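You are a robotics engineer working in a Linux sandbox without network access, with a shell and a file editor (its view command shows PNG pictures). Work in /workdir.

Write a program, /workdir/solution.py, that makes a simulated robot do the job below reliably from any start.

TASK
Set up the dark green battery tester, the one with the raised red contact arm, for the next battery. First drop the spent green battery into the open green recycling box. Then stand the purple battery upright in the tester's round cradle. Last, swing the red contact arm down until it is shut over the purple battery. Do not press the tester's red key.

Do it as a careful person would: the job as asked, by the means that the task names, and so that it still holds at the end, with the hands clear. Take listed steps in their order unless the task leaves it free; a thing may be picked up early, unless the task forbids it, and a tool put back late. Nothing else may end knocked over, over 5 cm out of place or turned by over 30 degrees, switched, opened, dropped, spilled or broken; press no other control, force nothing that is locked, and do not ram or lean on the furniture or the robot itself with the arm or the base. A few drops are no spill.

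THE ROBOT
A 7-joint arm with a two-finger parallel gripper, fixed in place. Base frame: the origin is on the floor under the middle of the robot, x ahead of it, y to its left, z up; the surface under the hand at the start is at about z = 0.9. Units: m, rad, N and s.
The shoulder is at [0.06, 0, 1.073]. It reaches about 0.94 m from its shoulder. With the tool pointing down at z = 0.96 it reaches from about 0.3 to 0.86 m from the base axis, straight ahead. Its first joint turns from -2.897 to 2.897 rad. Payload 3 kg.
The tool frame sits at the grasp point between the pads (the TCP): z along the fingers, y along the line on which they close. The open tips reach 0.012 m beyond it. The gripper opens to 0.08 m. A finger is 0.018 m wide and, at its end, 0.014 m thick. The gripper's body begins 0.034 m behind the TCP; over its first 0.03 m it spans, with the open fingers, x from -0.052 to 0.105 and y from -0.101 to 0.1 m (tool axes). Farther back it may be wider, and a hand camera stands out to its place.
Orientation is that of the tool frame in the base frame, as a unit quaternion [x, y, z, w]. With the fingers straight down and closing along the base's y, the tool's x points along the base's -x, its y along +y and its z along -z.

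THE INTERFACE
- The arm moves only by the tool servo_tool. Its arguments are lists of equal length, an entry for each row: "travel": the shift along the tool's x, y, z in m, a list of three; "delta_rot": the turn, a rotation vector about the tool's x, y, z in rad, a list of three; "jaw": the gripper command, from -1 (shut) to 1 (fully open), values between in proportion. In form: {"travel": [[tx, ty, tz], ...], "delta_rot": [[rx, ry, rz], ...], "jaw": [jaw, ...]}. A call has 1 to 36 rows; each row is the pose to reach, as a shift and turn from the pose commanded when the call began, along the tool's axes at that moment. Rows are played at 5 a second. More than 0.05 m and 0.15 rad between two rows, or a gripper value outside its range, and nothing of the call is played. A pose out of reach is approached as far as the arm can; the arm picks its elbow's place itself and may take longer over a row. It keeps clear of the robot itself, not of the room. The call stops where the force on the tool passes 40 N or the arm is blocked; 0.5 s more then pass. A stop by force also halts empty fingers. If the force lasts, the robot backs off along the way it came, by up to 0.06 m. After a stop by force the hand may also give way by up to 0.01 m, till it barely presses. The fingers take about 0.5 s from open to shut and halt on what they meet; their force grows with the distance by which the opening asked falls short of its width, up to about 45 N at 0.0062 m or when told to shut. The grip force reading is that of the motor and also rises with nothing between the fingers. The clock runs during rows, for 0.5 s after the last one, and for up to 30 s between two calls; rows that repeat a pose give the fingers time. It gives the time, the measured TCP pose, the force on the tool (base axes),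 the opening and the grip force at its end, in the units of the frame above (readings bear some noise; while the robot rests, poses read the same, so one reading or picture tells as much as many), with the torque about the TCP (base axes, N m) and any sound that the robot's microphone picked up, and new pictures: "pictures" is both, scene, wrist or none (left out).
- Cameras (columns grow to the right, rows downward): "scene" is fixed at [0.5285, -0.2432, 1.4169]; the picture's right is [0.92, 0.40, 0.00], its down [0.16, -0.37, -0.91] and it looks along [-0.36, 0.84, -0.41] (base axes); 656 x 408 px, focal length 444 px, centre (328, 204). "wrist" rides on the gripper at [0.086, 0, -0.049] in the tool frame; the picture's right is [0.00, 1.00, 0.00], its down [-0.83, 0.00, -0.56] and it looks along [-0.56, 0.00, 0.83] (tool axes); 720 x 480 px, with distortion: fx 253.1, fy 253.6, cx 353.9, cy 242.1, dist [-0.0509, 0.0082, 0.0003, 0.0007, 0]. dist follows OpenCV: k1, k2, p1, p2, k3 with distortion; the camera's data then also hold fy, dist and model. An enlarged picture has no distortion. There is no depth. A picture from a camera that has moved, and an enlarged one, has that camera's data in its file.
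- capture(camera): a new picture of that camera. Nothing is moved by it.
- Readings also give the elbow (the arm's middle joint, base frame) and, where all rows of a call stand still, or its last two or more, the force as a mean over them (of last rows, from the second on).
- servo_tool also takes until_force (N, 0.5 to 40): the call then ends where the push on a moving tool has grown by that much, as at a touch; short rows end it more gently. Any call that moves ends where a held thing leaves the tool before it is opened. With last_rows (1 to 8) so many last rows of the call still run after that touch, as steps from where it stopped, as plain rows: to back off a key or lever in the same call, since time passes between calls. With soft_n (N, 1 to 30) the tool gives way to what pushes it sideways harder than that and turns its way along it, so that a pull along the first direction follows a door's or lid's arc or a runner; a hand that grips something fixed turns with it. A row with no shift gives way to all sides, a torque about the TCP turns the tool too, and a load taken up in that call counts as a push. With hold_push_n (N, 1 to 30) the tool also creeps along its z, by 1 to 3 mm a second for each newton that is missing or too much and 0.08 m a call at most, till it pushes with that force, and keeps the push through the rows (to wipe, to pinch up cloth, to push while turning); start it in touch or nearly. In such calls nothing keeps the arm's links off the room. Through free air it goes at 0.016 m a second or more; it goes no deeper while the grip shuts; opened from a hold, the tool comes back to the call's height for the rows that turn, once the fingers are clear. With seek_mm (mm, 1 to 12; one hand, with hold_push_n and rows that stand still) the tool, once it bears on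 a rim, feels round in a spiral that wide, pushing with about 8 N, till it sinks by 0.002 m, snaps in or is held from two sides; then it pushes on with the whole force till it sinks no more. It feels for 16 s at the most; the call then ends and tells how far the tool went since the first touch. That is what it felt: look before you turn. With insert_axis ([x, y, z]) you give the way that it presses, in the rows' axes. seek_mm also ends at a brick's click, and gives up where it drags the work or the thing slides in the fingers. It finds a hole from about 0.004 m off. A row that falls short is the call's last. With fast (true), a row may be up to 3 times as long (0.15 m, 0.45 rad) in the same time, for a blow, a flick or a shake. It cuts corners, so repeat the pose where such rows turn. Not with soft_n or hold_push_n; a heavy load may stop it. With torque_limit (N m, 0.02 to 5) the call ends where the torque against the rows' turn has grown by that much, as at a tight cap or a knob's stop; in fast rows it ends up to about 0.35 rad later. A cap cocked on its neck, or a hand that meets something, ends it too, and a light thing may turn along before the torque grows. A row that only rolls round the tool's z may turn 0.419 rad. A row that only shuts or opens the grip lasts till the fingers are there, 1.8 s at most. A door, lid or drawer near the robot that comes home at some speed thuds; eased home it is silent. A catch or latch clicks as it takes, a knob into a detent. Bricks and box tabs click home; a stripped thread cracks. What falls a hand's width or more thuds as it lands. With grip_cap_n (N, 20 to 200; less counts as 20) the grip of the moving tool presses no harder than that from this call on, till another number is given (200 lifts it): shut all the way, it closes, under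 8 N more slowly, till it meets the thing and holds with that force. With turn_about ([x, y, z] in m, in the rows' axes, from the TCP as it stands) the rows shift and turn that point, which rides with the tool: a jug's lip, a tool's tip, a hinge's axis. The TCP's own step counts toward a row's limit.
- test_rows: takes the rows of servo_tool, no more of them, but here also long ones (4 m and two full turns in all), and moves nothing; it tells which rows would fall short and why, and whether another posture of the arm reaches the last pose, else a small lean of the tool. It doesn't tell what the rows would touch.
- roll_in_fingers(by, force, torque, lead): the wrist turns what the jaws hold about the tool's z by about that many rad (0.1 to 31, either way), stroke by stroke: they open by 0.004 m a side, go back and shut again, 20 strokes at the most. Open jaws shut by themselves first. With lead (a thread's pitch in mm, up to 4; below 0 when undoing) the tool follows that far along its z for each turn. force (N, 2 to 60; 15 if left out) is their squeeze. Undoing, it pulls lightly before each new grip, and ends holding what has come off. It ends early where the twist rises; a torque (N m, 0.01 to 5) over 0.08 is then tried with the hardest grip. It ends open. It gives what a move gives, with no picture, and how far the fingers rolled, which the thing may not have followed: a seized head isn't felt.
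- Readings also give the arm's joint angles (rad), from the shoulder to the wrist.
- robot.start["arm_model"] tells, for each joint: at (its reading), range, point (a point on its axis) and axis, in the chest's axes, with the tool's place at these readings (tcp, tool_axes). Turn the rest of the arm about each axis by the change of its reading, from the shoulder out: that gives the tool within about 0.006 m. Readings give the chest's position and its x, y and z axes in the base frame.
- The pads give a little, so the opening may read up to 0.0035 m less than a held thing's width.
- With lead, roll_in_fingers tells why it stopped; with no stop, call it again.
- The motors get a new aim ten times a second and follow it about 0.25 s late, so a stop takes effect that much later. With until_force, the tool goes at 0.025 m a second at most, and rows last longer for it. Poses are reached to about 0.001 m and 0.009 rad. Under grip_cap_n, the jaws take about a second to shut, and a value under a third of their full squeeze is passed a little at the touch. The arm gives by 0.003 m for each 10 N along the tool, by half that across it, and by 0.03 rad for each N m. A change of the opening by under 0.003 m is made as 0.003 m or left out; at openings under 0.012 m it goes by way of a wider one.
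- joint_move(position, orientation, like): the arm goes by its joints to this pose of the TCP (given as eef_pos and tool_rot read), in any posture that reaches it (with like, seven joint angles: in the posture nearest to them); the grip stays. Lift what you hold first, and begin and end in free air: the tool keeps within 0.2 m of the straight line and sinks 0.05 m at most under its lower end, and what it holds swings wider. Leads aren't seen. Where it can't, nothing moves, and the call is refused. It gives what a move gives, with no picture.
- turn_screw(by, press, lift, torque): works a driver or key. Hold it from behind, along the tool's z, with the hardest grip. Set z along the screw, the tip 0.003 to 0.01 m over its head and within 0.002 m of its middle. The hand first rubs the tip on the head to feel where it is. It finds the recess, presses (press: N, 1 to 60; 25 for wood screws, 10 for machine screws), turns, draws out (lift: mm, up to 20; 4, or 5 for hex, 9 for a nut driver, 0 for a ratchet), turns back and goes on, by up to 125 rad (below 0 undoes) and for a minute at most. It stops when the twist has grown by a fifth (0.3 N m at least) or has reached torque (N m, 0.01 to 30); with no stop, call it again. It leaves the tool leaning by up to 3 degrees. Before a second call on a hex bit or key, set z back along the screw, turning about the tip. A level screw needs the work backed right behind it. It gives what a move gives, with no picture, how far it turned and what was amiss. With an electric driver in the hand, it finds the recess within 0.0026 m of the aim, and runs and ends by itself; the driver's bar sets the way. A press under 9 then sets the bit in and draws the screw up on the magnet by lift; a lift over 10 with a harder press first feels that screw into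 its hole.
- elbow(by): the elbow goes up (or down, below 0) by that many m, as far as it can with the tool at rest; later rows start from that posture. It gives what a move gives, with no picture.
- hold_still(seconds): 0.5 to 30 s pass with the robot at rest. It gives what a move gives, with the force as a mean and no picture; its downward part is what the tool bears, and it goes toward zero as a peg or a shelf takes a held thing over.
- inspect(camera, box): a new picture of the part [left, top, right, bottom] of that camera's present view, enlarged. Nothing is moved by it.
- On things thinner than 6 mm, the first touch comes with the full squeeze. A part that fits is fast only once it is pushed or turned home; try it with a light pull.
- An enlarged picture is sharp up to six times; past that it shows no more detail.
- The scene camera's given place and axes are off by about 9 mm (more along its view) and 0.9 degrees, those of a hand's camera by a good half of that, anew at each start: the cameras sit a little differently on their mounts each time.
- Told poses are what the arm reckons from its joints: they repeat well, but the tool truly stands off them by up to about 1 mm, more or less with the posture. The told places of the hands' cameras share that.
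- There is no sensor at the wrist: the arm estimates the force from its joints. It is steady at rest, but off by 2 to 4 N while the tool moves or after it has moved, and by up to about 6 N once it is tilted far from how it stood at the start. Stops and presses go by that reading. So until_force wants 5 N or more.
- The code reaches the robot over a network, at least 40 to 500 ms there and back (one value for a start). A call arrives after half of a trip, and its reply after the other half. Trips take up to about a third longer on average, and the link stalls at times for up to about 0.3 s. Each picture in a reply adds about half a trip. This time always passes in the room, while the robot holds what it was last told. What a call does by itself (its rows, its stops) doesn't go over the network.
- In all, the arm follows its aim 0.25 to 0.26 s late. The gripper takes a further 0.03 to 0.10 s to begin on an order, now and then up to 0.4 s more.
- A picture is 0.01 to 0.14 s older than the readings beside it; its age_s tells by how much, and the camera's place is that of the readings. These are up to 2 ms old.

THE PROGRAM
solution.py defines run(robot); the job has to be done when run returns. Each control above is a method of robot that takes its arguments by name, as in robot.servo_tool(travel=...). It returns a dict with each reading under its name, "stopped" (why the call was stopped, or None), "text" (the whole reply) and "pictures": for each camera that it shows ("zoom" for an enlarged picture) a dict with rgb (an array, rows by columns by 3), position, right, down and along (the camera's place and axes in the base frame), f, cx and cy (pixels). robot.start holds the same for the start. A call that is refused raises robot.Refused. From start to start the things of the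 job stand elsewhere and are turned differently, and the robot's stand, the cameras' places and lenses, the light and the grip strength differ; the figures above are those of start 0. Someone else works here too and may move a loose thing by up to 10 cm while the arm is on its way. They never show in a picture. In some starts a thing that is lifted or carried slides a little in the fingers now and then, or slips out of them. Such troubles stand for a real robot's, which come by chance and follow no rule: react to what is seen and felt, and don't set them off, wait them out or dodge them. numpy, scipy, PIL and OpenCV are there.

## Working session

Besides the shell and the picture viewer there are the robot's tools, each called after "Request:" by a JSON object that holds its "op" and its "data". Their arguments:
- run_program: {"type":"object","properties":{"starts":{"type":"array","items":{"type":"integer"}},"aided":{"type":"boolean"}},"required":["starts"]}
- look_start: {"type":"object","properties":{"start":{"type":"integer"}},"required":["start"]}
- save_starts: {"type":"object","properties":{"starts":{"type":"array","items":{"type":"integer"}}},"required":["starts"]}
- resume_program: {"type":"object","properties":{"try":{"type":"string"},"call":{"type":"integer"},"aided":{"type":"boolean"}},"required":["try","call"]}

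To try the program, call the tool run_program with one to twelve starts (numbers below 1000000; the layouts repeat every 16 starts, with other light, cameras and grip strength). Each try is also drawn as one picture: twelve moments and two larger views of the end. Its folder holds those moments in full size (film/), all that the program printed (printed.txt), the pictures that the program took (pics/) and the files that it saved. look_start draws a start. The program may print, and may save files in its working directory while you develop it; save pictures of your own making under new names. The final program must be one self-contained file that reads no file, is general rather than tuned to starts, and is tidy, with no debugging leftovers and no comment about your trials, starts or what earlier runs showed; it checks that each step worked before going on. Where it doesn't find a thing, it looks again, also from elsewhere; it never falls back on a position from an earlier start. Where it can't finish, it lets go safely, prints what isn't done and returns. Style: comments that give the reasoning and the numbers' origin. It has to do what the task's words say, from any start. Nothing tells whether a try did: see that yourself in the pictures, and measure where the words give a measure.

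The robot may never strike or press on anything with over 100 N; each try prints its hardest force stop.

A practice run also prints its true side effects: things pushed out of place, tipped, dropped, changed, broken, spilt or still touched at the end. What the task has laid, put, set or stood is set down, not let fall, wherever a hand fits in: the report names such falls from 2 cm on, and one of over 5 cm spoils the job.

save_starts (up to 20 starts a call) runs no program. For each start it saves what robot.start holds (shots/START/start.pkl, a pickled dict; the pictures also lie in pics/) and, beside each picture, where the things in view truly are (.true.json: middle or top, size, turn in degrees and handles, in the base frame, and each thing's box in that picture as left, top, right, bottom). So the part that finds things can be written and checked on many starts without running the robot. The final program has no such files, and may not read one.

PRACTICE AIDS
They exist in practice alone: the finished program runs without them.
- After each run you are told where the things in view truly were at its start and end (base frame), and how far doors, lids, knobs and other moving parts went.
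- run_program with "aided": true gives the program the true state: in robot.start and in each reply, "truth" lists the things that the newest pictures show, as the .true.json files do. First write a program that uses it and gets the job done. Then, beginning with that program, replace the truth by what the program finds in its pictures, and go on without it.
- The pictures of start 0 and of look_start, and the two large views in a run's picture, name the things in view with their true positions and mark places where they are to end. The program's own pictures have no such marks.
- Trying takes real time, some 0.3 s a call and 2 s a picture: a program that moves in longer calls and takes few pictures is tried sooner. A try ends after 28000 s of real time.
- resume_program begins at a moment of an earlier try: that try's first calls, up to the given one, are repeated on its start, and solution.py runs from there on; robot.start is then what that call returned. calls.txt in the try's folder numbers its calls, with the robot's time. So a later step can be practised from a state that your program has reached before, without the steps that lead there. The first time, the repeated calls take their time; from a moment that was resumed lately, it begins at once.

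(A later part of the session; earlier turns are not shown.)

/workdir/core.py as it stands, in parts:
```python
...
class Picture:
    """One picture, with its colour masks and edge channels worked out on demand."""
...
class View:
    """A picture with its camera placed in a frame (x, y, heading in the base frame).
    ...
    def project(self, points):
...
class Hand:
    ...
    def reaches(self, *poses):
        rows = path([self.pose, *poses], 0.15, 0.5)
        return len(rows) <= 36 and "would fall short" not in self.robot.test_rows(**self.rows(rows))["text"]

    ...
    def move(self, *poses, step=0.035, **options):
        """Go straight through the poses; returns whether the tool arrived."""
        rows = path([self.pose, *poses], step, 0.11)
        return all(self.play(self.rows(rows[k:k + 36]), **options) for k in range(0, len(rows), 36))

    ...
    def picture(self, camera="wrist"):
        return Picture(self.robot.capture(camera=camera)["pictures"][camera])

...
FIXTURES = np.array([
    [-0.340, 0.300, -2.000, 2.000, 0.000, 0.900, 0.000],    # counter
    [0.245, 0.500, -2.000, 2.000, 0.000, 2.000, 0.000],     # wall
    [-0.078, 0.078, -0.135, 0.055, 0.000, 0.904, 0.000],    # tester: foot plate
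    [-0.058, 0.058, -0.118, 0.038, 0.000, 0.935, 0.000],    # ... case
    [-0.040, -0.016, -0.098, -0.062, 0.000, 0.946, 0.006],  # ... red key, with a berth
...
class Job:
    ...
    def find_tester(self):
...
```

```bash
cd /workdir && cat runs/008_start0/log.txt | cut -c1-220; echo ======; sed -n '/>discard/,$p' runs/008_start1/log.txt | grep -v spot_box | cut -c1-220
```

```text
>find_tester
  =spot_tester ([0.2724 0.5303 0.781], 0.9992) (0.0s)
  >travel [-0.15 -0.08 1.22 0 0]
    #2 servo r8 t 2.6 [-0.1502 -0.0804 1.22 0.0005 0.0015] F [0.7 0.1 -0.7] w 0.08 g 0.1  
  =travel True (0.1s)
  #3 PIC 0 wrist ery[0.0002 0.0079 0.965] t0; box[0.1374 0.0127 0.965] t0; ery[-0.1952 -0.2462 0.93] t0; cr[0.0002 0.0079]; arm 105.0
  =spot_box ([0.1507 0.0117 1.548], 0.9349) (0.2s)
  =calibrate ([0.2699 0.5317 0.7971], [-0.0001 -0.0026 0.0039 0.0052 -0.0003 -0.0001], 0.1491) (0.0s)
  >travel [-0.05 -0.09 1.13 0.7 0]
    #5 servo r7 t 5.2 [-0.05 -0.0907 1.13 0.7044 -0.0043] F [0.6 -0.6 0] w 0.08 g 0.1  
  =travel True (0.1s)
  #6 PIC 1 wrist ery[0.001 0.005 0.965] t0; box[0.1383 0.0077 0.965] t0; ery[-0.1985 -0.2458 0.93] t0; cr[0.001 0.005]; arm 105.0
  =spot_box ([0.148 0.0086 1.503], 0.8113) (0.3s)
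  =calibrate ([0.2666 0.5365 0.79], [0.0035 -0.003 0.006 0.0034 0.0045 0.0014], 0.0946) (0.0s)
  >travel [-0.05 0 1.13 -0.7 0]
    #8 servo r13 t 9.2 [-0.0496 0.0001 1.13 -0.7019 -0] F [0.2 0.6 -0.1] w 0.08 g 0  
  =travel True (0.1s)
  #9 PIC 2 wrist ery[-0 -0.0006 0.965] t0; box[0.1372 0.003 0.965] t0; ery[-0.1978 -0.2529 0.93] t0; cr[-0 -0.0006]; arm 105.0
  =spot_box ([0.1417 0.003 1.512], 0.7841) (0.3s)
  =calibrate ([0.2666 0.5365 0.7898], [0.0034 -0.0031 0.0061 0.0031 0.0048 0.0014], 0.0758) (0.0s)
  >travel [-0.07 -0.03 1.08 0 0.35]
    #11 servo r8 t 12.2 [-0.0703 -0.0298 1.08 0.0047 0.3531] F [1.6 0.3 -1] w 0.08 g 0  
  =travel True (0.1s)
  #12 PIC 3 wrist ery[-0.0001 -0.0006 0.965] t0; box[0.1371 0.003 0.965] t0; ery[-0.1978 -0.2529 0.93] t0; cr[-0.0001 -0.0006]; arm 105.0
  =spot_box ([0.1418 0.0032 1.54], 0.8869) (0.3s)
  =calibrate ([0.2669 0.5366 0.7849], [0.0036 -0.003 0.0054 0.0035 0.004 0.0058], 0.0868) (0.0s)
  >travel [-0.019 0 1.027 0 0.35]
    #14 servo r3 t 14.2 [-0.0184 -0.0001 1.027 -0.0043 0.3489] F [1.6 0.1 -1] w 0.08 g 0  
  =travel True (0.1s)
  #15 PIC 4 wrist ery[-0.0004 -0.0005 0.965] t0; box[0.1368 0.0038 0.965] t0; ery[-0.1969 -0.2537 0.93] t0; cr[-0.0004 -0.0005]; arm 105.0
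  =spot_box ([0.1499 0.0082 1.675], 0.871) (0.3s)
  =calibrate ([0.2669 0.5366 0.7855], [0.0037 -0.0034 0.0056 0.0022 0.0036 0.0045], 0.0753) (0.0s)
>discard_green
  >find green
    >sight green
      #16 PIC 5 wrist ery[-0.0003 -0.0005 0.965] t0; box[0.1368 0.0037 0.965] t0; ery[-0.1969 -0.2536 0.93] t0; cr[-0.0003 -0.0005]; arm 105.0
      =spot_box ([0.1503 0.009 1.683], 0.8727) (0.3s)
    =sight B([0 0 0.965] ax [0 0 1]) (0.3s)
  =find B([0 0 0.965] ax [0 0 1]) (0.3s)
  >pick green B([0 0 0.965] ax [0 0 1])
    #17 servo r1 t 16.3 [-0.0186 -0.0003 1.027 -0.0035 0.3507] F [1.7 0.1 -1.5] w 0.062 g 0.1  
    >plan_grasp green B([0 0 0.965] ax [0 0 1])
    =plan_grasp [0 0 0.975 0 0.52] (0.1s)
    >travel [-0.0273 -0 1.023 0 0.52]
      #20 servo r2 t 17.7 [-0.0275 -0.0002 1.023 0.0024 0.5251] F [1.8 0.5 -1.5] w 0.062 g 0.1  
    =travel True (0.1s)
    >sight green
      #21 PIC 6 wrist ery[-0.0003 -0.0005 0.965] t0; box[0.1368 0.0037 0.965] t0; ery[-0.1969 -0.2536 0.93] t0; cr[-0.0003 -0.0005]; arm 105.0
      =spot_box ([0.1535 -0.0038 1.16], 0.8017) (0.3s)
    =sight B([0 0 0.965] ax [0 0 1]) (0.3s)
    #22 servo r6 t 21 [0.0004 -0.0005 0.9742 0.0023 0.5208] F [1.1 -0.8 -1.3] w 0.062 g 0  
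    #23 servo r1 t 22.2 [0.0004 -0.0006 0.9745 0.0003 0.5227] F [1.1 -1.1 -1.3] w 0.033 g 45.3  
    #24 servo r4 t 23.7 [-0.0001 -0 1.01 0.0023 0.5208] F [1.7 -0.6 -2.4] w 0.033 g 44.7  
  =pick True (0.5s)
  >drop_into_box
    >travel [0.1519 -0.0038 1.114 0 0.2]
      #27 servo r11 t 26.8 [0.1472 -0.0002 1.147 0.0014 0.2044] F [1.6 1.5 -1.3] w 0.033 g 45 STOP stopped in row 11: the arm was blocked; the commanded pose is now the  
    =travel False (0.1s)
  =drop_into_box False (0.1s)
  >recover
======
>discard_green
  >find green
    >sight green
      #16 PIC 5 wrist ery[-0.0003 0.0002 0.965] t0; box[0.1549 -0.1543 0.965] t0; ery[-0.186 -0.1309 0.93] t0; cr[-0.0003 0.0002]; arm 105.0
    =sight B([0 0 0.965] ax [0 0 1]) (0.2s)
  =find B([0 0 0.965] ax [0 0 1]) (0.2s)
  >pick green B([0 0 0.965] ax [0 0 1])
    #17 servo r1 t 19.7 [-0.0189 0.0004 1.026 -0.0017 0.3525] F [1.1 0.5 0.9] w 0.062 g 0  
    >plan_grasp green B([0 0 0.965] ax [0 0 1])
    =plan_grasp [0 0 0.975 0 0.52] (0.1s)
    >travel [-0.0273 0 1.023 0 0.52]
      #20 servo r2 t 21.9 [-0.0273 -0.0007 1.023 -0.0043 0.5206] F [0.2 1.1 -0.8] w 0.062 g 0.1  
    =travel True (0.1s)
    >sight green
      #21 PIC 6 wrist ery[-0.0003 0.0002 0.965] t0; box[0.1549 -0.1543 0.965] t0; ery[-0.186 -0.1309 0.93] t0; cr[-0.0003 0.0002]; arm 105.0
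    =sight B([0 0 0.965] ax [0 0 1]) (0.2s)
    #22 servo r6 t 25.6 [0.0007 -0.0001 0.9754 0.0015 0.5179] F [0.9 0.4 0.1] w 0.062 g 0.1  
    #23 servo r1 t 27.4 [0.0004 -0 0.9754 0.0045 0.519] F [0.7 0.3 0.1] w 0.0331 g 31.4  
    #24 servo r4 t 29.6 [-0.0001 0 1.01 -0.0008 0.5159] F [1.1 0.2 -0.9] w 0.0324 g 30.9  
  =pick True (0.4s)
  >drop_into_box
    >travel [0.1351 -0.1597 1.1 -0 0.2]
      #27 servo r11 t 33.5 [0.1347 -0.1604 1.099 -0.0033 0.208] F [-0.9 1.3 -0.6] w 0.0324 g 30.1  
    =travel True (0.1s)
    #28 PIC 7 wrist ery[0.1202 -0.1593 1.067] t26; box[0.1662 -0.16 0.965] t0; ery[-0.186 -0.1309 0.93] t0; cr[-0.0003 0.0002]; arm 105.0
    >travel [0.1643 -0.1602 1.1 -0 0.35]
      #31 servo r2 t 36.3 [0.1634 -0.1605 1.1 -0.0022 0.3486] F [0.5 0.6 -1.3] w 0.0324 g 30.8  
    =travel True (0.1s)
    #32 PIC 8 wrist ery[0.1535 -0.16 1.065] t17; box[0.1662 -0.16 0.965] t0; ery[-0.186 -0.1309 0.93] t0; cr[-0.0003 0.0002]; arm 105.0
    #33 servo r2 t 39 [0.1639 -0.1601 1.07 -0.0044 0.3498] F [0.6 -0.5 -1.7] w 0.0324 g 30.7  
    #34 servo r1 t 40.3 [0.164 -0.16 1.07 -0.0044 0.3498] F [0.4 0.1 0.6] w 0.062 g 0.1  heard: thud
    #35 servo r1 t 41.4 [0.1643 -0.1602 1.1 0.0066 0.3487] F [-1.6 -0.7 0.4] w 0.062 g 0.1  
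  =drop_into_box True (0.7s)
  #36 PIC 9 wrist ery[0.1358 -0.1579 0.934] t0; box[0.1662 -0.16 0.965] t0; ery[-0.186 -0.1309 0.93] t0; cr[-0.0003 0.0002]; arm 105.0
  >peek
    >travel [0.1075 -0.0756 1.07 1.833 0]
      #39 servo r24 t 48.6 [0.1079 -0.0764 1.07 1.832 0.0009] F [-0.4 1.3 0.8] w 0.062 g 0.2  
    =travel True (0.1s)
    #40 PIC 10 wrist ery[0.1358 -0.1579 0.934] t0; box[0.1662 -0.16 0.965] t0; ery[-0.186 -0.1309 0.93] t0; cr[-0.0003 0.0002]; arm 105.0
>load_purple
  >find purple
    >sight purple
      #41 PIC 11 wrist ery[0.1358 -0.1579 0.934] t0; box[0.1662 -0.16 0.965] t0; ery[-0.186 -0.1309 0.93] t0; cr[-0.0003 0.0002]; arm 105.0
      =spot_battery (None, 0) (0.1s)
    >travel [-0.2 -0.12 1.15 -0.3 0]
      #43 servo r22 t 56.3 [-0.1999 -0.1203 1.149 -0.2989 0.0039] F [-0.1 0.6 -0.6] w 0.062 g 0.1  
    =travel True (0.1s)
    >sight purple
      #44 PIC 12 wrist ery[0.1358 -0.1579 0.934] t0; box[0.1662 -0.16 0.965] t0; ery[-0.186 -0.1309 0.93] t0; cr[-0.0003 0.0002]; arm 105.0
      =spot_battery (B([-0.1933 -0.1286 0.93] ax [0 0 1]), 0.3029) (0.1s)
    >travel [-0.22 -0.36 1.15 0.3 0]
      #46 servo r7 t 59.8 [-0.2203 -0.3604 1.15 0.3032 0.0048] F [1.1 2.1 1.1] w 0.062 g 0.3  
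    =travel True (0.0s)
    >sight purple
      #47 PIC 13 wrist ery[0.1358 -0.1579 0.934] t0; box[0.1662 -0.16 0.965] t0; ery[-0.186 -0.1309 0.93] t0; cr[-0.0003 0.0002]; arm 105.0
      =spot_battery (B([-0.1873 -0.1311 0.93] ax [0 0 1]), 0.4899) (0.1s)
    >travel [-0.24 0.06 1.15 0 0]
      #49 servo r13 t 64.4 [-0.2404 0.0602 1.149 -0.0021 -0] F [-1.3 -1.6 1] w 0.062 g 0.1  
    =travel True (0.1s)
    >sight purple
      #50 PIC 14 wrist ery[0.1358 -0.1579 0.934] t0; box[0.1662 -0.16 0.965] t0; ery[-0.186 -0.1309 0.93] t0; cr[-0.0003 0.0002]; arm 105.0
      =spot_battery (B([-0.1892 -0.1269 0.93] ax [0 0 1]), 0.5303) (0.1s)
    =sight B([-0.1892 -0.1269 0.93] ax [0 0 1]) (0.4s)
  =find B([-0.1892 -0.1269 0.93] ax [0 0 1]) (1.7s)
  >pick purple B([-0.1892 -0.1269 0.93] ax [0 0 1])
    #51 servo r1 t 66.4 [-0.2401 0.0595 1.149 -0.0021 -0.0003] F [-1.6 -1 1] w 0.062 g 0  
    >plan_grasp purple B([-0.1892 -0.1269 0.93] ax [0 0 1])
    =plan_grasp [-0.1892 -0.1269 0.94 0 0.35] (0.1s)
    >travel [-0.2081 -0.1269 0.9917 0 0.35]
      #54 servo r8 t 70 [-0.2081 -0.127 0.9912 -0.0006 0.3465] F [1.1 -0.2 2.5] w 0.062 g 0.1  
    =travel True (0.1s)
    >sight purple
      #55 PIC 15 wrist ery[0.1358 -0.1579 0.934] t0; box[0.1662 -0.16 0.965] t0; ery[-0.186 -0.1309 0.93] t0; cr[-0.0003 0.0002]; arm 105.0
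      =spot_battery (B([-0.1865 -0.1315 0.93] ax [0 0 1]), 0.9062) (0.1s)
    =sight B([-0.1865 -0.1315 0.93] ax [0 0 1]) (0.3s)
    >plan_grasp purple B([-0.1865 -0.1315 0.93] ax [0 0 1])
    =plan_grasp [-0.1865 -0.1315 0.94 0 0.35] (0.0s)
    >travel [-0.2054 -0.1315 0.9917 0 0.35]
      #58 servo r1 t 72.7 [-0.2047 -0.1312 0.9916 -0.0006 0.3465] F [0.5 0.1 1.7] w 0.062 g 0  
    =travel True (0.1s)
    >sight purple
      #59 PIC 16 wrist ery[0.1358 -0.1579 0.934] t0; box[0.1662 -0.16 0.965] t0; ery[-0.186 -0.1309 0.93] t0; cr[-0.0003 0.0002]; arm 105.0
      =spot_battery (B([-0.1867 -0.1313 0.93] ax [0 0 1]), 0.8901) (0.1s)
    =sight B([-0.1867 -0.1313 0.93] ax [0 0 1]) (0.3s)
    #60 servo r6 t 76.5 [-0.1863 -0.132 0.9399 0.0005 0.3532] F [0.3 -0.1 0.7] w 0.062 g 0.1  
    #61 servo r1 t 78.3 [-0.1866 -0.1319 0.9401 0.0005 0.3532] F [0.1 -0.3 0.4] w 0.0324 g 31.3  
    #62 servo r4 t 79.9 [-0.1865 -0.1321 0.9753 0.0001 0.3524] F [1.5 0.5 -0.8] w 0.0324 g 31.4  
  =pick True (0.8s)
  >seat
    >travel [0.0001 0 1.015 0 0.3532]
      #64 servo r12 t 83.2 [-0.0679 -0.0248 1.021 0.0021 0.3555] F [-0.5 1.1 1.7] w 0 g 23.3 STOP stopped in row 9: the held thing left the tool; the commanded pose is  
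    =travel False (0.1s)
  =seat False (0.1s)
  >recover
    #65 servo r1 t 84.7 [-0.0679 -0.0247 1.02 0.0021 0.3555] F [-1.1 0.8 1.9] w 0.0624 g 0.2  
    #66 servo r2 t 86 [-0.0821 -0.0251 1.058 0.0021 0.3555] F [-0.5 1.1 1.9] w 0.0624 g 0.1  
  >find purple
    >sight purple
      #67 PIC 17 wrist ery[0.1358 -0.1579 0.934] t0; box[0.1662 -0.16 0.965] t0; ery[-0.1542 -0.092 0.917] t90; cr[-0.0003 0.0002]; arm 105.0
      =spot_battery (B([-0.1533 -0.0912 0.9165] ax [-0.551 -0.834 0]), 0.6674) (0.1s)
    =sight B([-0.1533 -0.0912 0.9165] ax [-0.551 -0.834 0]) (0.3s)
  =find B([-0.1533 -0.0912 0.9165] ax [-0.551 -0.834 0]) (0.3s)
  >pick purple B([-0.1533 -0.0912 0.9165] ax [-0.551 -0.834 0])
    #68 servo r1 t 87.8 [-0.0819 -0.0249 1.058 0.0021 0.3555] F [-0.4 1 1.8] w 0.0624 g 0  
    >plan_grasp purple B([-0.1533 -0.0912 0.9165] ax [-0.551 -0.834 0])
    =plan_grasp [-0.1533 -0.0912 0.9335 -0 0.35] (0.1s)
    >travel [-0.1722 -0.0912 0.9852 -0 0.35]
      #71 servo r4 t 90.3 [-0.1726 -0.0914 0.9854 0.0029 0.3501] F [-0.8 -0.1 2.3] w 0.0624 g 0.1  
    =travel True (0.1s)
    >sight purple
      #72 PIC 18 wrist ery[0.1358 -0.1579 0.934] t0; box[0.1662 -0.16 0.965] t0; ery[-0.1916 -0.1437 0.917] t90; cr[-0.0003 0.0002]; arm 105.0
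      =spot_battery (B([-0.1935 -0.1431 0.9165] ax [-0.673 -0.74 0]), 0.9136) (0.1s)
    =sight B([-0.1935 -0.1431 0.9165] ax [-0.673 -0.74 0]) (0.3s)
    >plan_grasp purple B([-0.1935 -0.1431 0.9165] ax [-0.673 -0.74 0])
    =plan_grasp [-0.1935 -0.1431 0.9335 0 0.35] (0.0s)
    >travel [-0.2123 -0.1431 0.9852 0 0.35]
      #75 servo r2 t 93.4 [-0.2122 -0.1428 0.985 0.0025 0.3494] F [0.1 -1.3 0.5] w 0.0624 g 0.1  
    =travel True (0.1s)
    >sight purple
      #76 PIC 19 wrist ery[0.1358 -0.1579 0.934] t0; box[0.1662 -0.16 0.965] t0; ery[-0.1916 -0.1437 0.917] t90; cr[-0.0003 0.0002]; arm 105.0
      =spot_battery (B([-0.1926 -0.1426 0.9165] ax [-0.684 -0.73 0]), 0.797) (0.1s)
    =sight B([-0.1926 -0.1426 0.9165] ax [-0.684 -0.73 0]) (0.3s)
    #77 servo r6 t 97.2 [-0.1932 -0.1433 0.9327 0.0022 0.3486] F [0.8 -0.4 0.6] w 0.0624 g 0  
    #78 servo r1 t 99 [-0.1928 -0.1425 0.937 -0.0004 0.3511] F [1.3 0.5 7.8] w 0.0285 g 30.1  
    #79 servo r4 t 100.3 [-0.1931 -0.1425 0.954 -0.0007 0.3483] F [-0.9 -0.2 -1] w 0 g 24.2 STOP stopped in row 3: the held thing left the tool; the commanded pose is  
  =pick False (0.8s)
  >recover
    #80 servo r1 t 101.7 [-0.1933 -0.1425 0.954 -0.0007 0.3483] F [-0.6 -0.5 -1.1] w 0.0616 g 0.1  
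    #81 servo r2 t 103 [-0.2071 -0.1423 0.9915 -0.0007 0.3483] F [-0.8 0.7 -0.6] w 0.0616 g 0  
  >find purple
    >sight purple
      #82 PIC 20 wrist ery[0.1358 -0.1579 0.934] t0; box[0.1662 -0.16 0.965] t0; ery[-0.1846 -0.1422 0.916] t90; cr[-0.0003 0.0002]; arm 105.0
      =spot_battery (B([-0.1852 -0.1421 0.9165] ax [-1 -0.03 0]), 0.6129) (0.1s)
    =sight B([-0.1852 -0.1421 0.9165] ax [-1 -0.03 0]) (0.3s)
  =find B([-0.1852 -0.1421 0.9165] ax [-1 -0.03 0]) (0.3s)
  >pick purple B([-0.1852 -0.1421 0.9165] ax [-1 -0.03 0])
    #83 servo r1 t 104.8 [-0.207 -0.1423 0.9914 -0.0007 0.3483] F [-1.1 0.7 -0.5] w 0.0616 g 0  
    >plan_grasp purple B([-0.1852 -0.1421 0.9165] ax [-1 -0.03 0])
    =plan_grasp [-0.1852 -0.1421 0.9335 -0 0.35] (0.1s)
    >travel [-0.2041 -0.1421 0.9852 -0 0.35]
      #86 servo r1 t 106.7 [-0.2035 -0.1423 0.9853 0.0014 0.351] F [0.6 -1.7 2.6] w 0.0616 g 0  
    =travel True (0.1s)
    >sight purple
      #87 PIC 21 wrist ery[0.1358 -0.1579 0.934] t0; box[0.1662 -0.16 0.965] t0; ery[-0.1846 -0.1422 0.916] t90; cr[-0.0003 0.0002]; arm 105.0
      =spot_battery (B([-0.1851 -0.1426 0.9165] ax [-1 -0.03 0]), 0.609) (0.1s)
    =sight B([-0.1851 -0.1426 0.9165] ax [-1 -0.03 0]) (0.3s)
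    #88 servo r6 t 110.6 [-0.1852 -0.1424 0.9331 0.0004 0.3488] F [1.8 -1 1.8] w 0.0616 g 0  
    #89 servo r1 t 112.4 [-0.1853 -0.1424 0.9331 0.0004 0.3488] F [1.6 -0.5 1.7] w 0.0312 g 31.4  
    #90 servo r4 t 114.1 [-0.1855 -0.142 0.969 0.0004 0.3488] F [0.7 0.1 -1.3] w 0.0312 g 31  
  =pick True (0.4s)
  >seat
    >travel [0.0166 0 1.005 0 -1.222]
      #91 test would fall short: row 5, 6 (row 5: the arm is stretched; short by 0.022 m and 0.105 rad; no clear posture reaches the last pose from here; it does wit
      #92 test would fall short: row 5, 6 (row 5: the arm is stretched; short by 0.025 m and 0.07 rad; no clear posture reaches the last pose from here; it does with
      #93 test would fall short: row 5, 6 (row 5: the arm is stretched; short by 0.02 m and 0.122 rad; no clear posture reaches the last pose from here; it does with
      #94 test would fall short: row 6, 7 (row 6: the arm is stretched; short by 0.035 m and 0.192 rad; no clear posture reaches the last pose from here; it does wit
      #95 test would fall short: row 6, 7 (row 6: the arm is stretched; short by 0.039 m and 0.122 rad; no clear posture reaches the last pose from here; it does wit
      #96 test would fall short: row 6, 7 (row 6: the arm is stretched; short by 0.034 m and 0.227 rad; no clear posture reaches the last pose from here; it does wit
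    =travel False (0.1s)
  =seat False (0.1s)
  >recover
```

View /workdir/runs/008_start0/film.png

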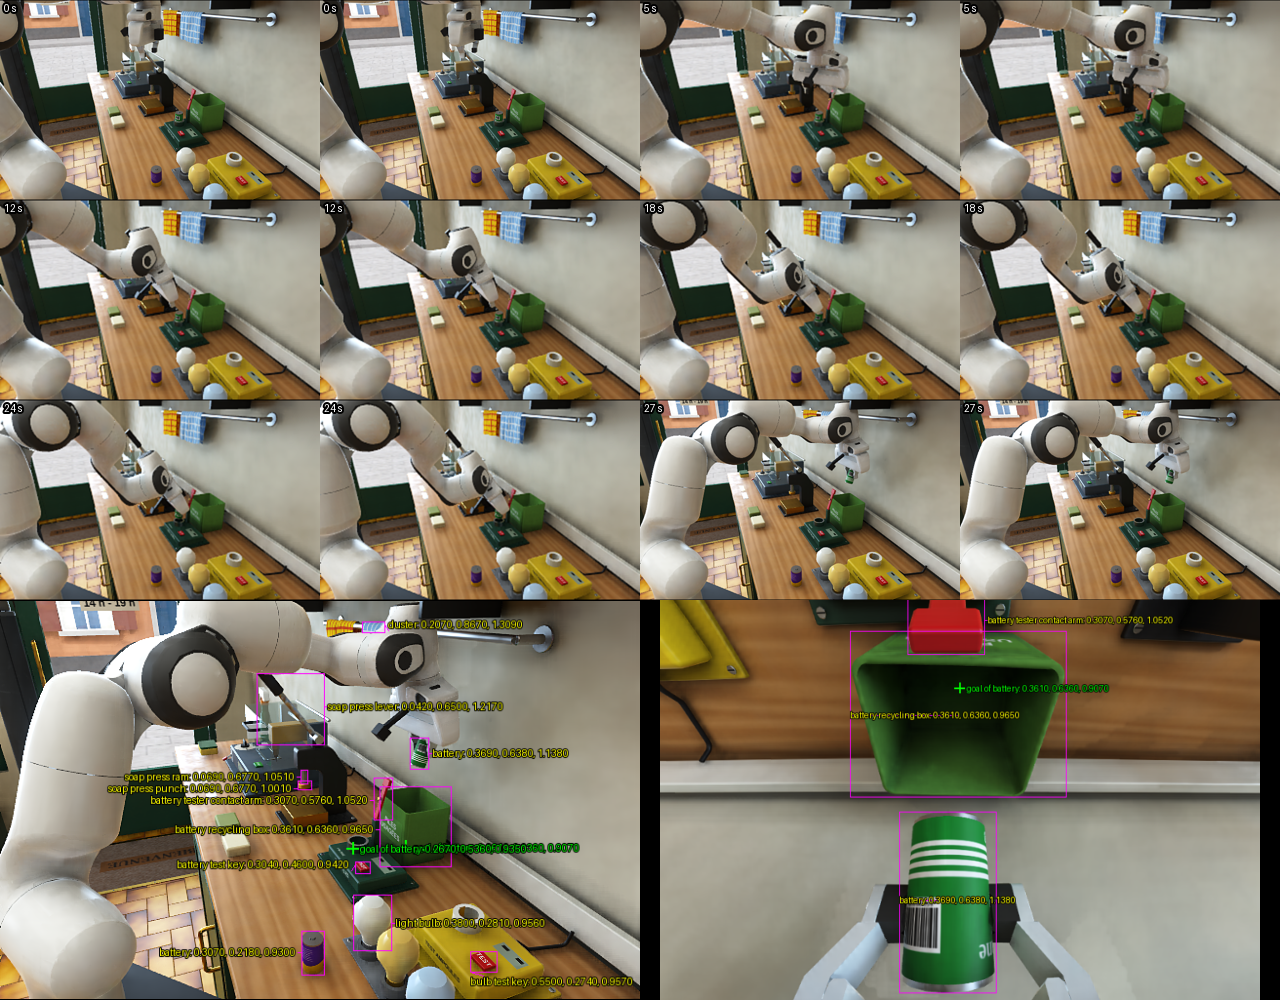

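```bash
cd /workdir && ls runs/008_start0 runs/008_start0/film runs/008_start1/film; cat runs/008_start0/calls.txt | tail -3; grep -n "travel \[0.1\|#2[5-7]" runs/008_start5/log.txt | cut -c1-200
```

```text
runs/008_start0:
calls.txt
film
film.png
log.pkl
log.txt
pics
printed.txt
solution.py

runs/008_start0/film:
00_0s.png
01_0s.png
02_5s.png
03_5s.png
04_12s.png
05_12s.png
06_18s.png
07_18s.png
08_24s.png
09_24s.png
10_27s.png
11_27s.png

runs/008_start1/film:
00_0s.png
01_12s.png
02_17s.png
03_27s.png
04_39s.png
05_56s.png
06_64s.png
07_77s.png
08_89s.png
09_99s.png
10_105s.png
11_116s.png
25 23.9 s test_rows
26 24.1 s test_rows
27 26.8 s servo_tool
56:    >travel [0.1323 -0.1224 1.1 -0 0.2]
57:      #27 servo r17 t 27.7 [0.1325 -0.1228 1.101 0.0015 0.1983] F [-1 -1.2 -4.4] w 0.0331 g 23.3  
61:    >travel [0.147 -0.112 1.1 -0 0.2]
73:    >travel [0.109 -0.0394 1.1 1.833 -0.2]
```

```bash
cd /workdir && python3 - <<'E'
import cv2
a=cv2.imread('runs/008_start0/film/11_27s.png'); print(a.shape)
h,w=a.shape[:2]
b=a[0:int(h*.5),int(w*.4):int(w*.95)]
cv2.imwrite('v/a.png',cv2.resize(b,None,fx=2.5,fy=2.5,interpolation=cv2.INTER_CUBIC))
E
cat runs/008_start0/pics/*scene*.json | head -c 600; ls runs/008_start0/pics | head -30
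```

```text
(400, 640, 3)
{"position": [0.5285, -0.2432, 1.4169], "right": [0.9171, 0.3987, 0.0], "down": [0.1629, -0.3748, -0.9127], "along": [-0.3639, 0.837, -0.4087], "f": 444.4, "cx": 328.0, "cy": 204.0, "age_s": 0.036}000_scene.json
000_scene.png
000_wrist.json
000_wrist.png
003_wrist.json
003_wrist.png
007_wrist.json
007_wrist.png
010_wrist.json
010_wrist.png
014_wrist.json
014_wrist.png
017_wrist.json
017_wrist.png
018_wrist.json
018_wrist.png
024_wrist.json
024_wrist.png
```

View /workdir/v/a.png

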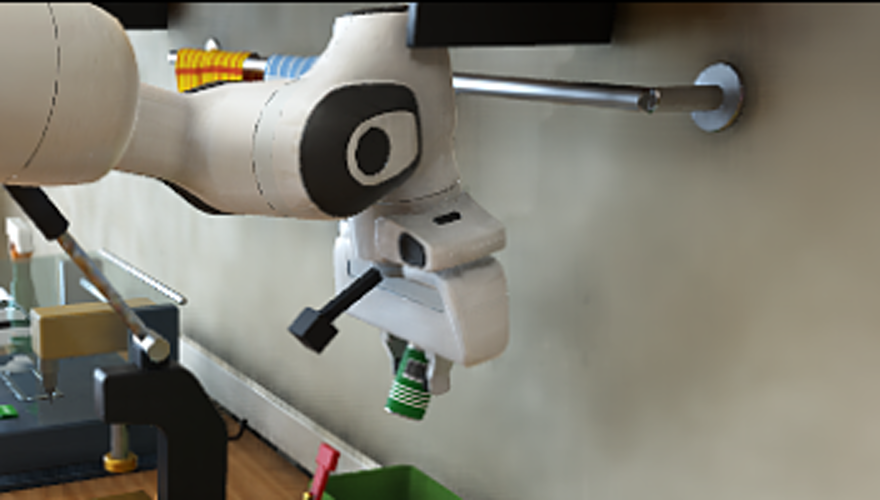

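```bash
cd /workdir && cp core.py solution.py && cat >> solution.py <<'E'

def run(robot):
    job = Job(robot); job.find_tester(); h = job.hand
    h.move(np.array([-.15,-.05,1.15,0,.35]))
    for p in ([-.17,-.3,1.2,0.3,1.1],[-.17,-.1,1.2,0,1.1],[-.12,.02,1.25,-0.3,1.1]):
        if h.reaches(np.array(p)): h.move(np.array(p)); h.picture()
    h.move(np.array([-.15,-.05,1.15,0,.2]))
    h.move(np.array([-.05,-.1,1.12,0,.2])); h.picture('scene')
    print(h.state['joint angles'], h.state['elbow'])
E
cat devtail.py >> solution.py
```

```text
(no output)
```

Request:
{"op": "run_program", "data": {"starts": [5], "aided": true}}

```text
start 5: the program ran to its end; ended at 27 s after 28 calls; force stops 0; side effects: none; picture: runs/009_start5/film.png
truly, at the start (base frame, m): battery middle [0.618, 0.14, 0.965], turned -180.0 degrees; battery recycling box middle [0.764, 0.029, 0.965], turned 70.0 degrees; battery middle [0.373, -0.18, 0.93], turned 34.0 degrees; battery cradle top [0.618, 0.14, 0.935], turned -90.0 degrees; battery tester contact arm middle [0.674, 0.14, 1.052], turned to 105.0 degrees (shut 0.0, open 105.0); soap press lever middle [0.54, 0.38, 1.217], turned to -0.0 degrees (shut 0.0, open 55.0); soap press ram middle [0.578, 0.38, 1.051], slid to 0.0 (shut 0.0, open 0.037); soap bar middle [0.378, 0.272, 0.913], turned -90.0 degrees; soap press punch middle [0.578, 0.38, 1.001], slid to -0.0 (shut 0.0, open 0.01)
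truly, at the end (base frame, m): battery middle [0.618, 0.14, 0.965], turned -180.0 degrees; battery recycling box middle [0.764, 0.029, 0.965], turned 70.0 degrees; battery middle [0.373, -0.18, 0.93], turned 34.0 degrees; battery cradle top [0.618, 0.14, 0.935], turned -90.0 degrees; battery tester contact arm middle [0.674, 0.14, 1.052], turned to 105.0 degrees (shut 0.0, open 105.0); battery test key middle [0.59, 0.06, 0.942], slid to -0.0 (shut 0.0, open 0.003); light bulb middle [0.518, -0.12, 0.956], turned 180.0 degrees; light bulb middle [0.518, -0.2, 0.956], turned 180.0 degrees; bulb test key middle [0.633, -0.245, 0.957], slid to -0.0 (shut 0.0, open 0.003); soap press ram middle [0.578, 0.38, 1.051], slid to 0.0 (shut 0.0, open 0.037); soap press lever middle [0.54, 0.38, 1.217], turned to -0.0 degrees (shut 0.0, open 55.0); light bulb middle [0.518, -0.28, 0.956], turned 180.0 degrees; soap press punch middle [0.578, 0.38, 1.001], slid to -0.0 (shut 0.0, open 0.01); soap bar middle [0.378, 0.272, 0.913], turned -90.0 degrees; soap bar middle [0.378, 0.382, 0.913], turned -90.0 degrees
truly, parts that move: battery tester contact arm turns from 0 (shut) to 105 (open) degrees: 105 at the start, 105 to 105 on the way, 105 at the end; soap press lever turns from 0 (shut) to 55 (open) degrees: -0 at the start, -0 to -0 on the way, -0 at the end; soap press ram slides from 0 (shut) to 37 (open) mm: 0 at the start, 0 to 0 on the way, 0 at the end; soap press punch slides from 0 (shut) to 10 (open) mm: -0 at the start, -0 to -0 on the way, -0 at the end; battery test key slides from 0 (shut) to 3 (open) mm: -0 at the start, -0 to -0 on the way, -0 at the end; bulb test key slides from 0 (shut) to 3 (open) mm: -0 at the start, -0 to -0 on the way, -0 at the end
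[0.374, -0.258, -0.276, 2.272, -0.106, 0.925, 0.15] [0.064, -0.023, 1.399]
```

```bash
cd /workdir && cat > ovl.py <<'E'
import core as c, numpy as np, cv2, pickle, sys, itertools
def view(e): 
    return c.View(c.Picture(e['pic']), e['frame'], e['mount'] if e['cam']=='wrist' else np.zeros(6))
def draw(img, v, blocks, col=(255,0,255), s=1):
    for b in blocks:
        lo=np.maximum(b[0:6:2],[-1,-.9,.9]); hi=np.minimum(b[1:6:2],[1,.9,1.6])
        cs=list(itertools.product(*zip(lo,hi)))
        for a,bb in itertools.combinations(range(8),2):
            if bin(a^bb).count('1')==1:
                P=v.project(np.linspace(cs[a],cs[bb],40))*s
                for p,q in zip(P,P[1:]):
                    if np.isfinite(p).all() and np.isfinite(q).all() and np.abs(np.r_[p,q]).max()<1500*s: cv2.line(img,tuple(np.round(p).astype(int).tolist()),tuple(np.round(q).astype(int).tolist()),col,1)
if __name__=='__main__':
    L=pickle.load(open('runs/009_start5/log.pkl','rb'))
    ims=[]
    for e in L[-4:-1]:
        img=np.ascontiguousarray((255*(e['pic']['rgb'][...,::-1]/255.)**.7).astype(np.uint8)); draw(img,view(e),c.FIXTURES[-6:-2]); ims.append(img[:480]); print(e['pose'])
    e=L[-1]; img=np.zeros((480,720,3),np.uint8); x=e['pic']['rgb'][...,::-1]; img[:x.shape[0],:x.shape[1]]=x; draw(img,view(e),c.FIXTURES[-6:-2]); ims.append(img)
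    cv2.imwrite('v/a.png',np.vstack([np.hstack(ims[:2]),np.hstack(ims[2:])]))
E
python3 ovl.py
```

```text
[-0.16949725 -0.30016503  1.2001      0.3063216   1.10162848]
[-0.16934299 -0.09946506  1.2003     -0.00506057  1.1000407 ]
[-0.11949113  0.02037188  1.2501     -0.30402883  1.09388395]
```

View /workdir/v/a.png

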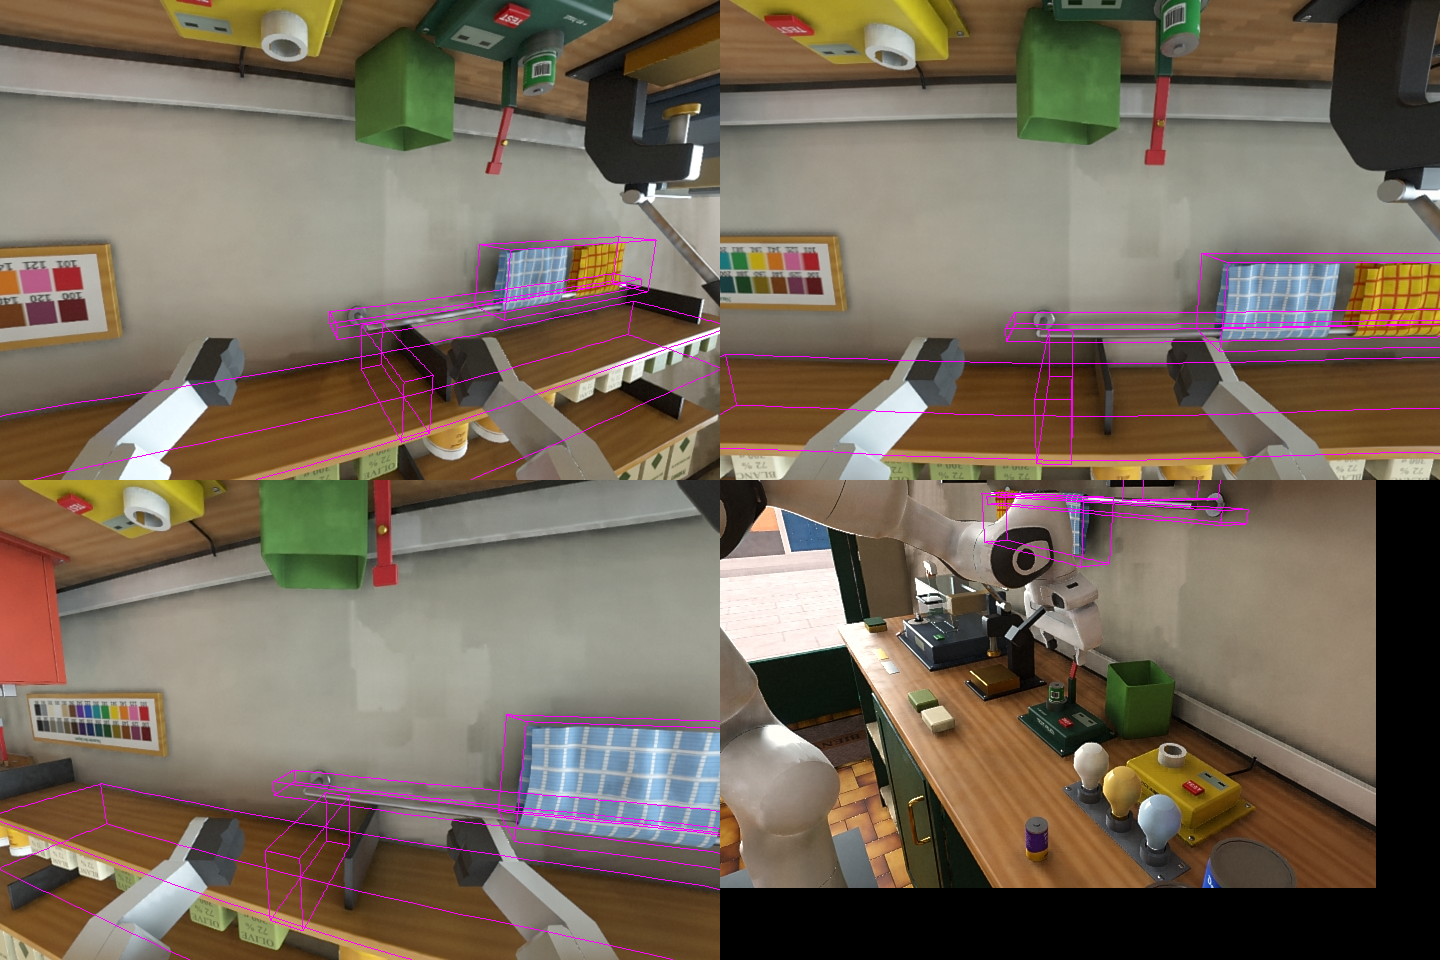

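```bash
cd /workdir && python3 - <<'E'
from ovl import *
L=pickle.load(open('runs/009_start5/log.pkl','rb'))
ims=[]
for e,(x,y) in zip(L[-4:-1],[(345,300),(305,300),(290,285)]):
    img=(255*(e['pic']['rgb'][...,::-1]/255.)**.55).astype(np.uint8)[y:y+160,x:x+120]
    img=cv2.resize(img,None,fx=4,fy=4,interpolation=cv2.INTER_CUBIC)
    for k in range(0,160,20):
        cv2.putText(img,str(y+k),(0,k*4+6),0,.4,(0,255,255)); cv2.line(img,(30,k*4+2),(40,k*4+2),(0,255,255))
        if k<120: cv2.putText(img,str(x+k),(k*4,630),0,.4,(0,255,255)); cv2.line(img,(k*4+2,605),(k*4+2,615),(0,255,255))
    ims.append(img)
cv2.imwrite('v/a.png',np.hstack(ims))
E
```

```text
(no output)
```

View /workdir/v/a.png

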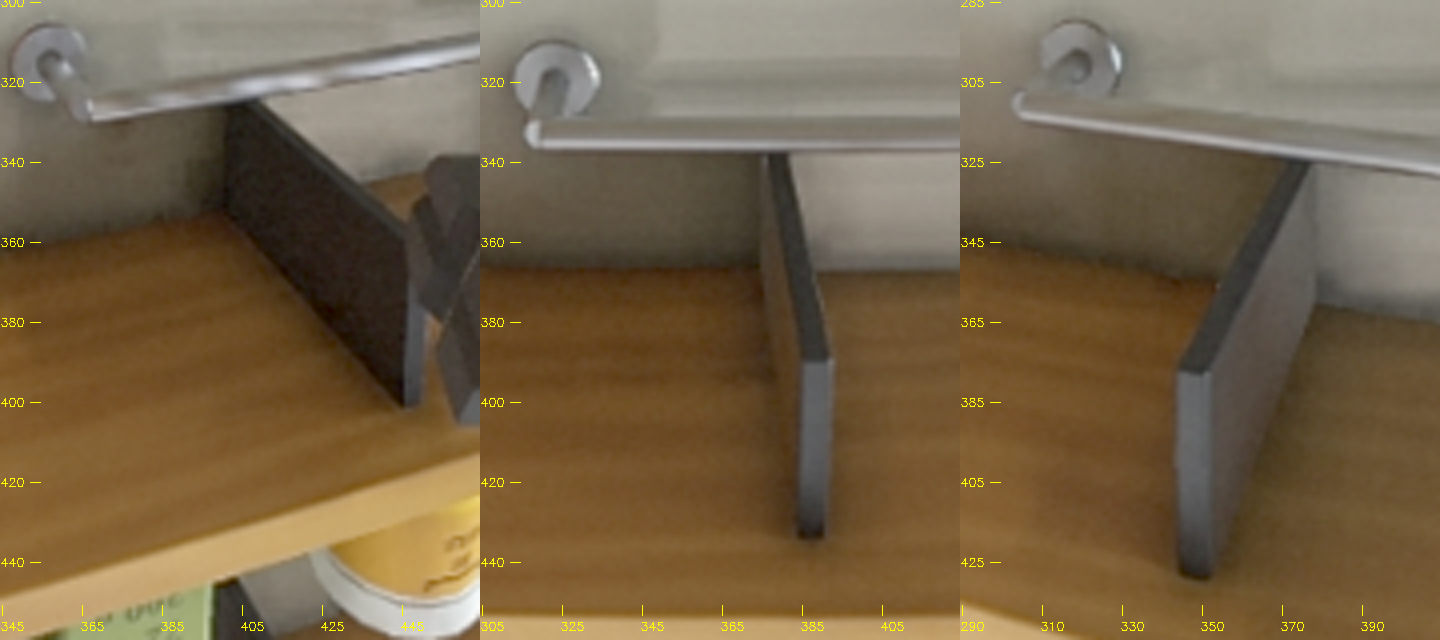

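```bash
cd /workdir && cat >> ovl.py <<'E'
def tri(views, pix, x0):
    r=c.least_squares(lambda x: np.concatenate([v.project(x)-p for v,p in zip(views,pix)]), x0)
    return np.round(r.x,4), np.round(r.fun,1)
E
python3 - <<'E'
from ovl import *
L=pickle.load(open('runs/009_start5/log.pkl','rb'))
V=[view(e) for e in L[-4:-1]]
print('front low',tri(V,[(448.5,358.5),(389,389),(348,377)],[.05,-.05,1.4]))
print('front top',tri(V,[(447,400.5),(387.5,433.5),(348.5,428)],[.05,-.05,1.45]))
print('back top',tri(V[:1]+V[2:],[(401,352.5),(378,359.5)],[.25,-.05,1.45]))
print('rail end',tri(V,[(367.5,328),(318,333),(304.5,310)],[.2,-.2,1.4]))
print('rail wall',tri(V,[(357,315),(324,320),(320,299.5)],[.2,-.2,1.4]))
E
```

```text
front low (array([ 0.0841, -0.0462,  1.4005]), array([ 0.9,  2.3, -0.7, -0.9,  0.6, -0.9]))
front top (array([ 0.0826, -0.0461,  1.4762]), array([ 0.2, -0.2, -0.4, -0.3,  0.1,  0.4]))
back top (array([ 0.2597, -0.044 ,  1.4848]), array([-0.1, -0.7, -0.1,  0.5]))
rail end (array([ 0.1824, -0.1606,  1.3664]), array([-0.4, -1.1,  0.6,  0.3, -0.5,  0.7]))
rail wall (array([ 0.2467, -0.1593,  1.3694]), array([ 0.2, -0.1, -0.4, -0.5,  0.1,  0.5]))
```

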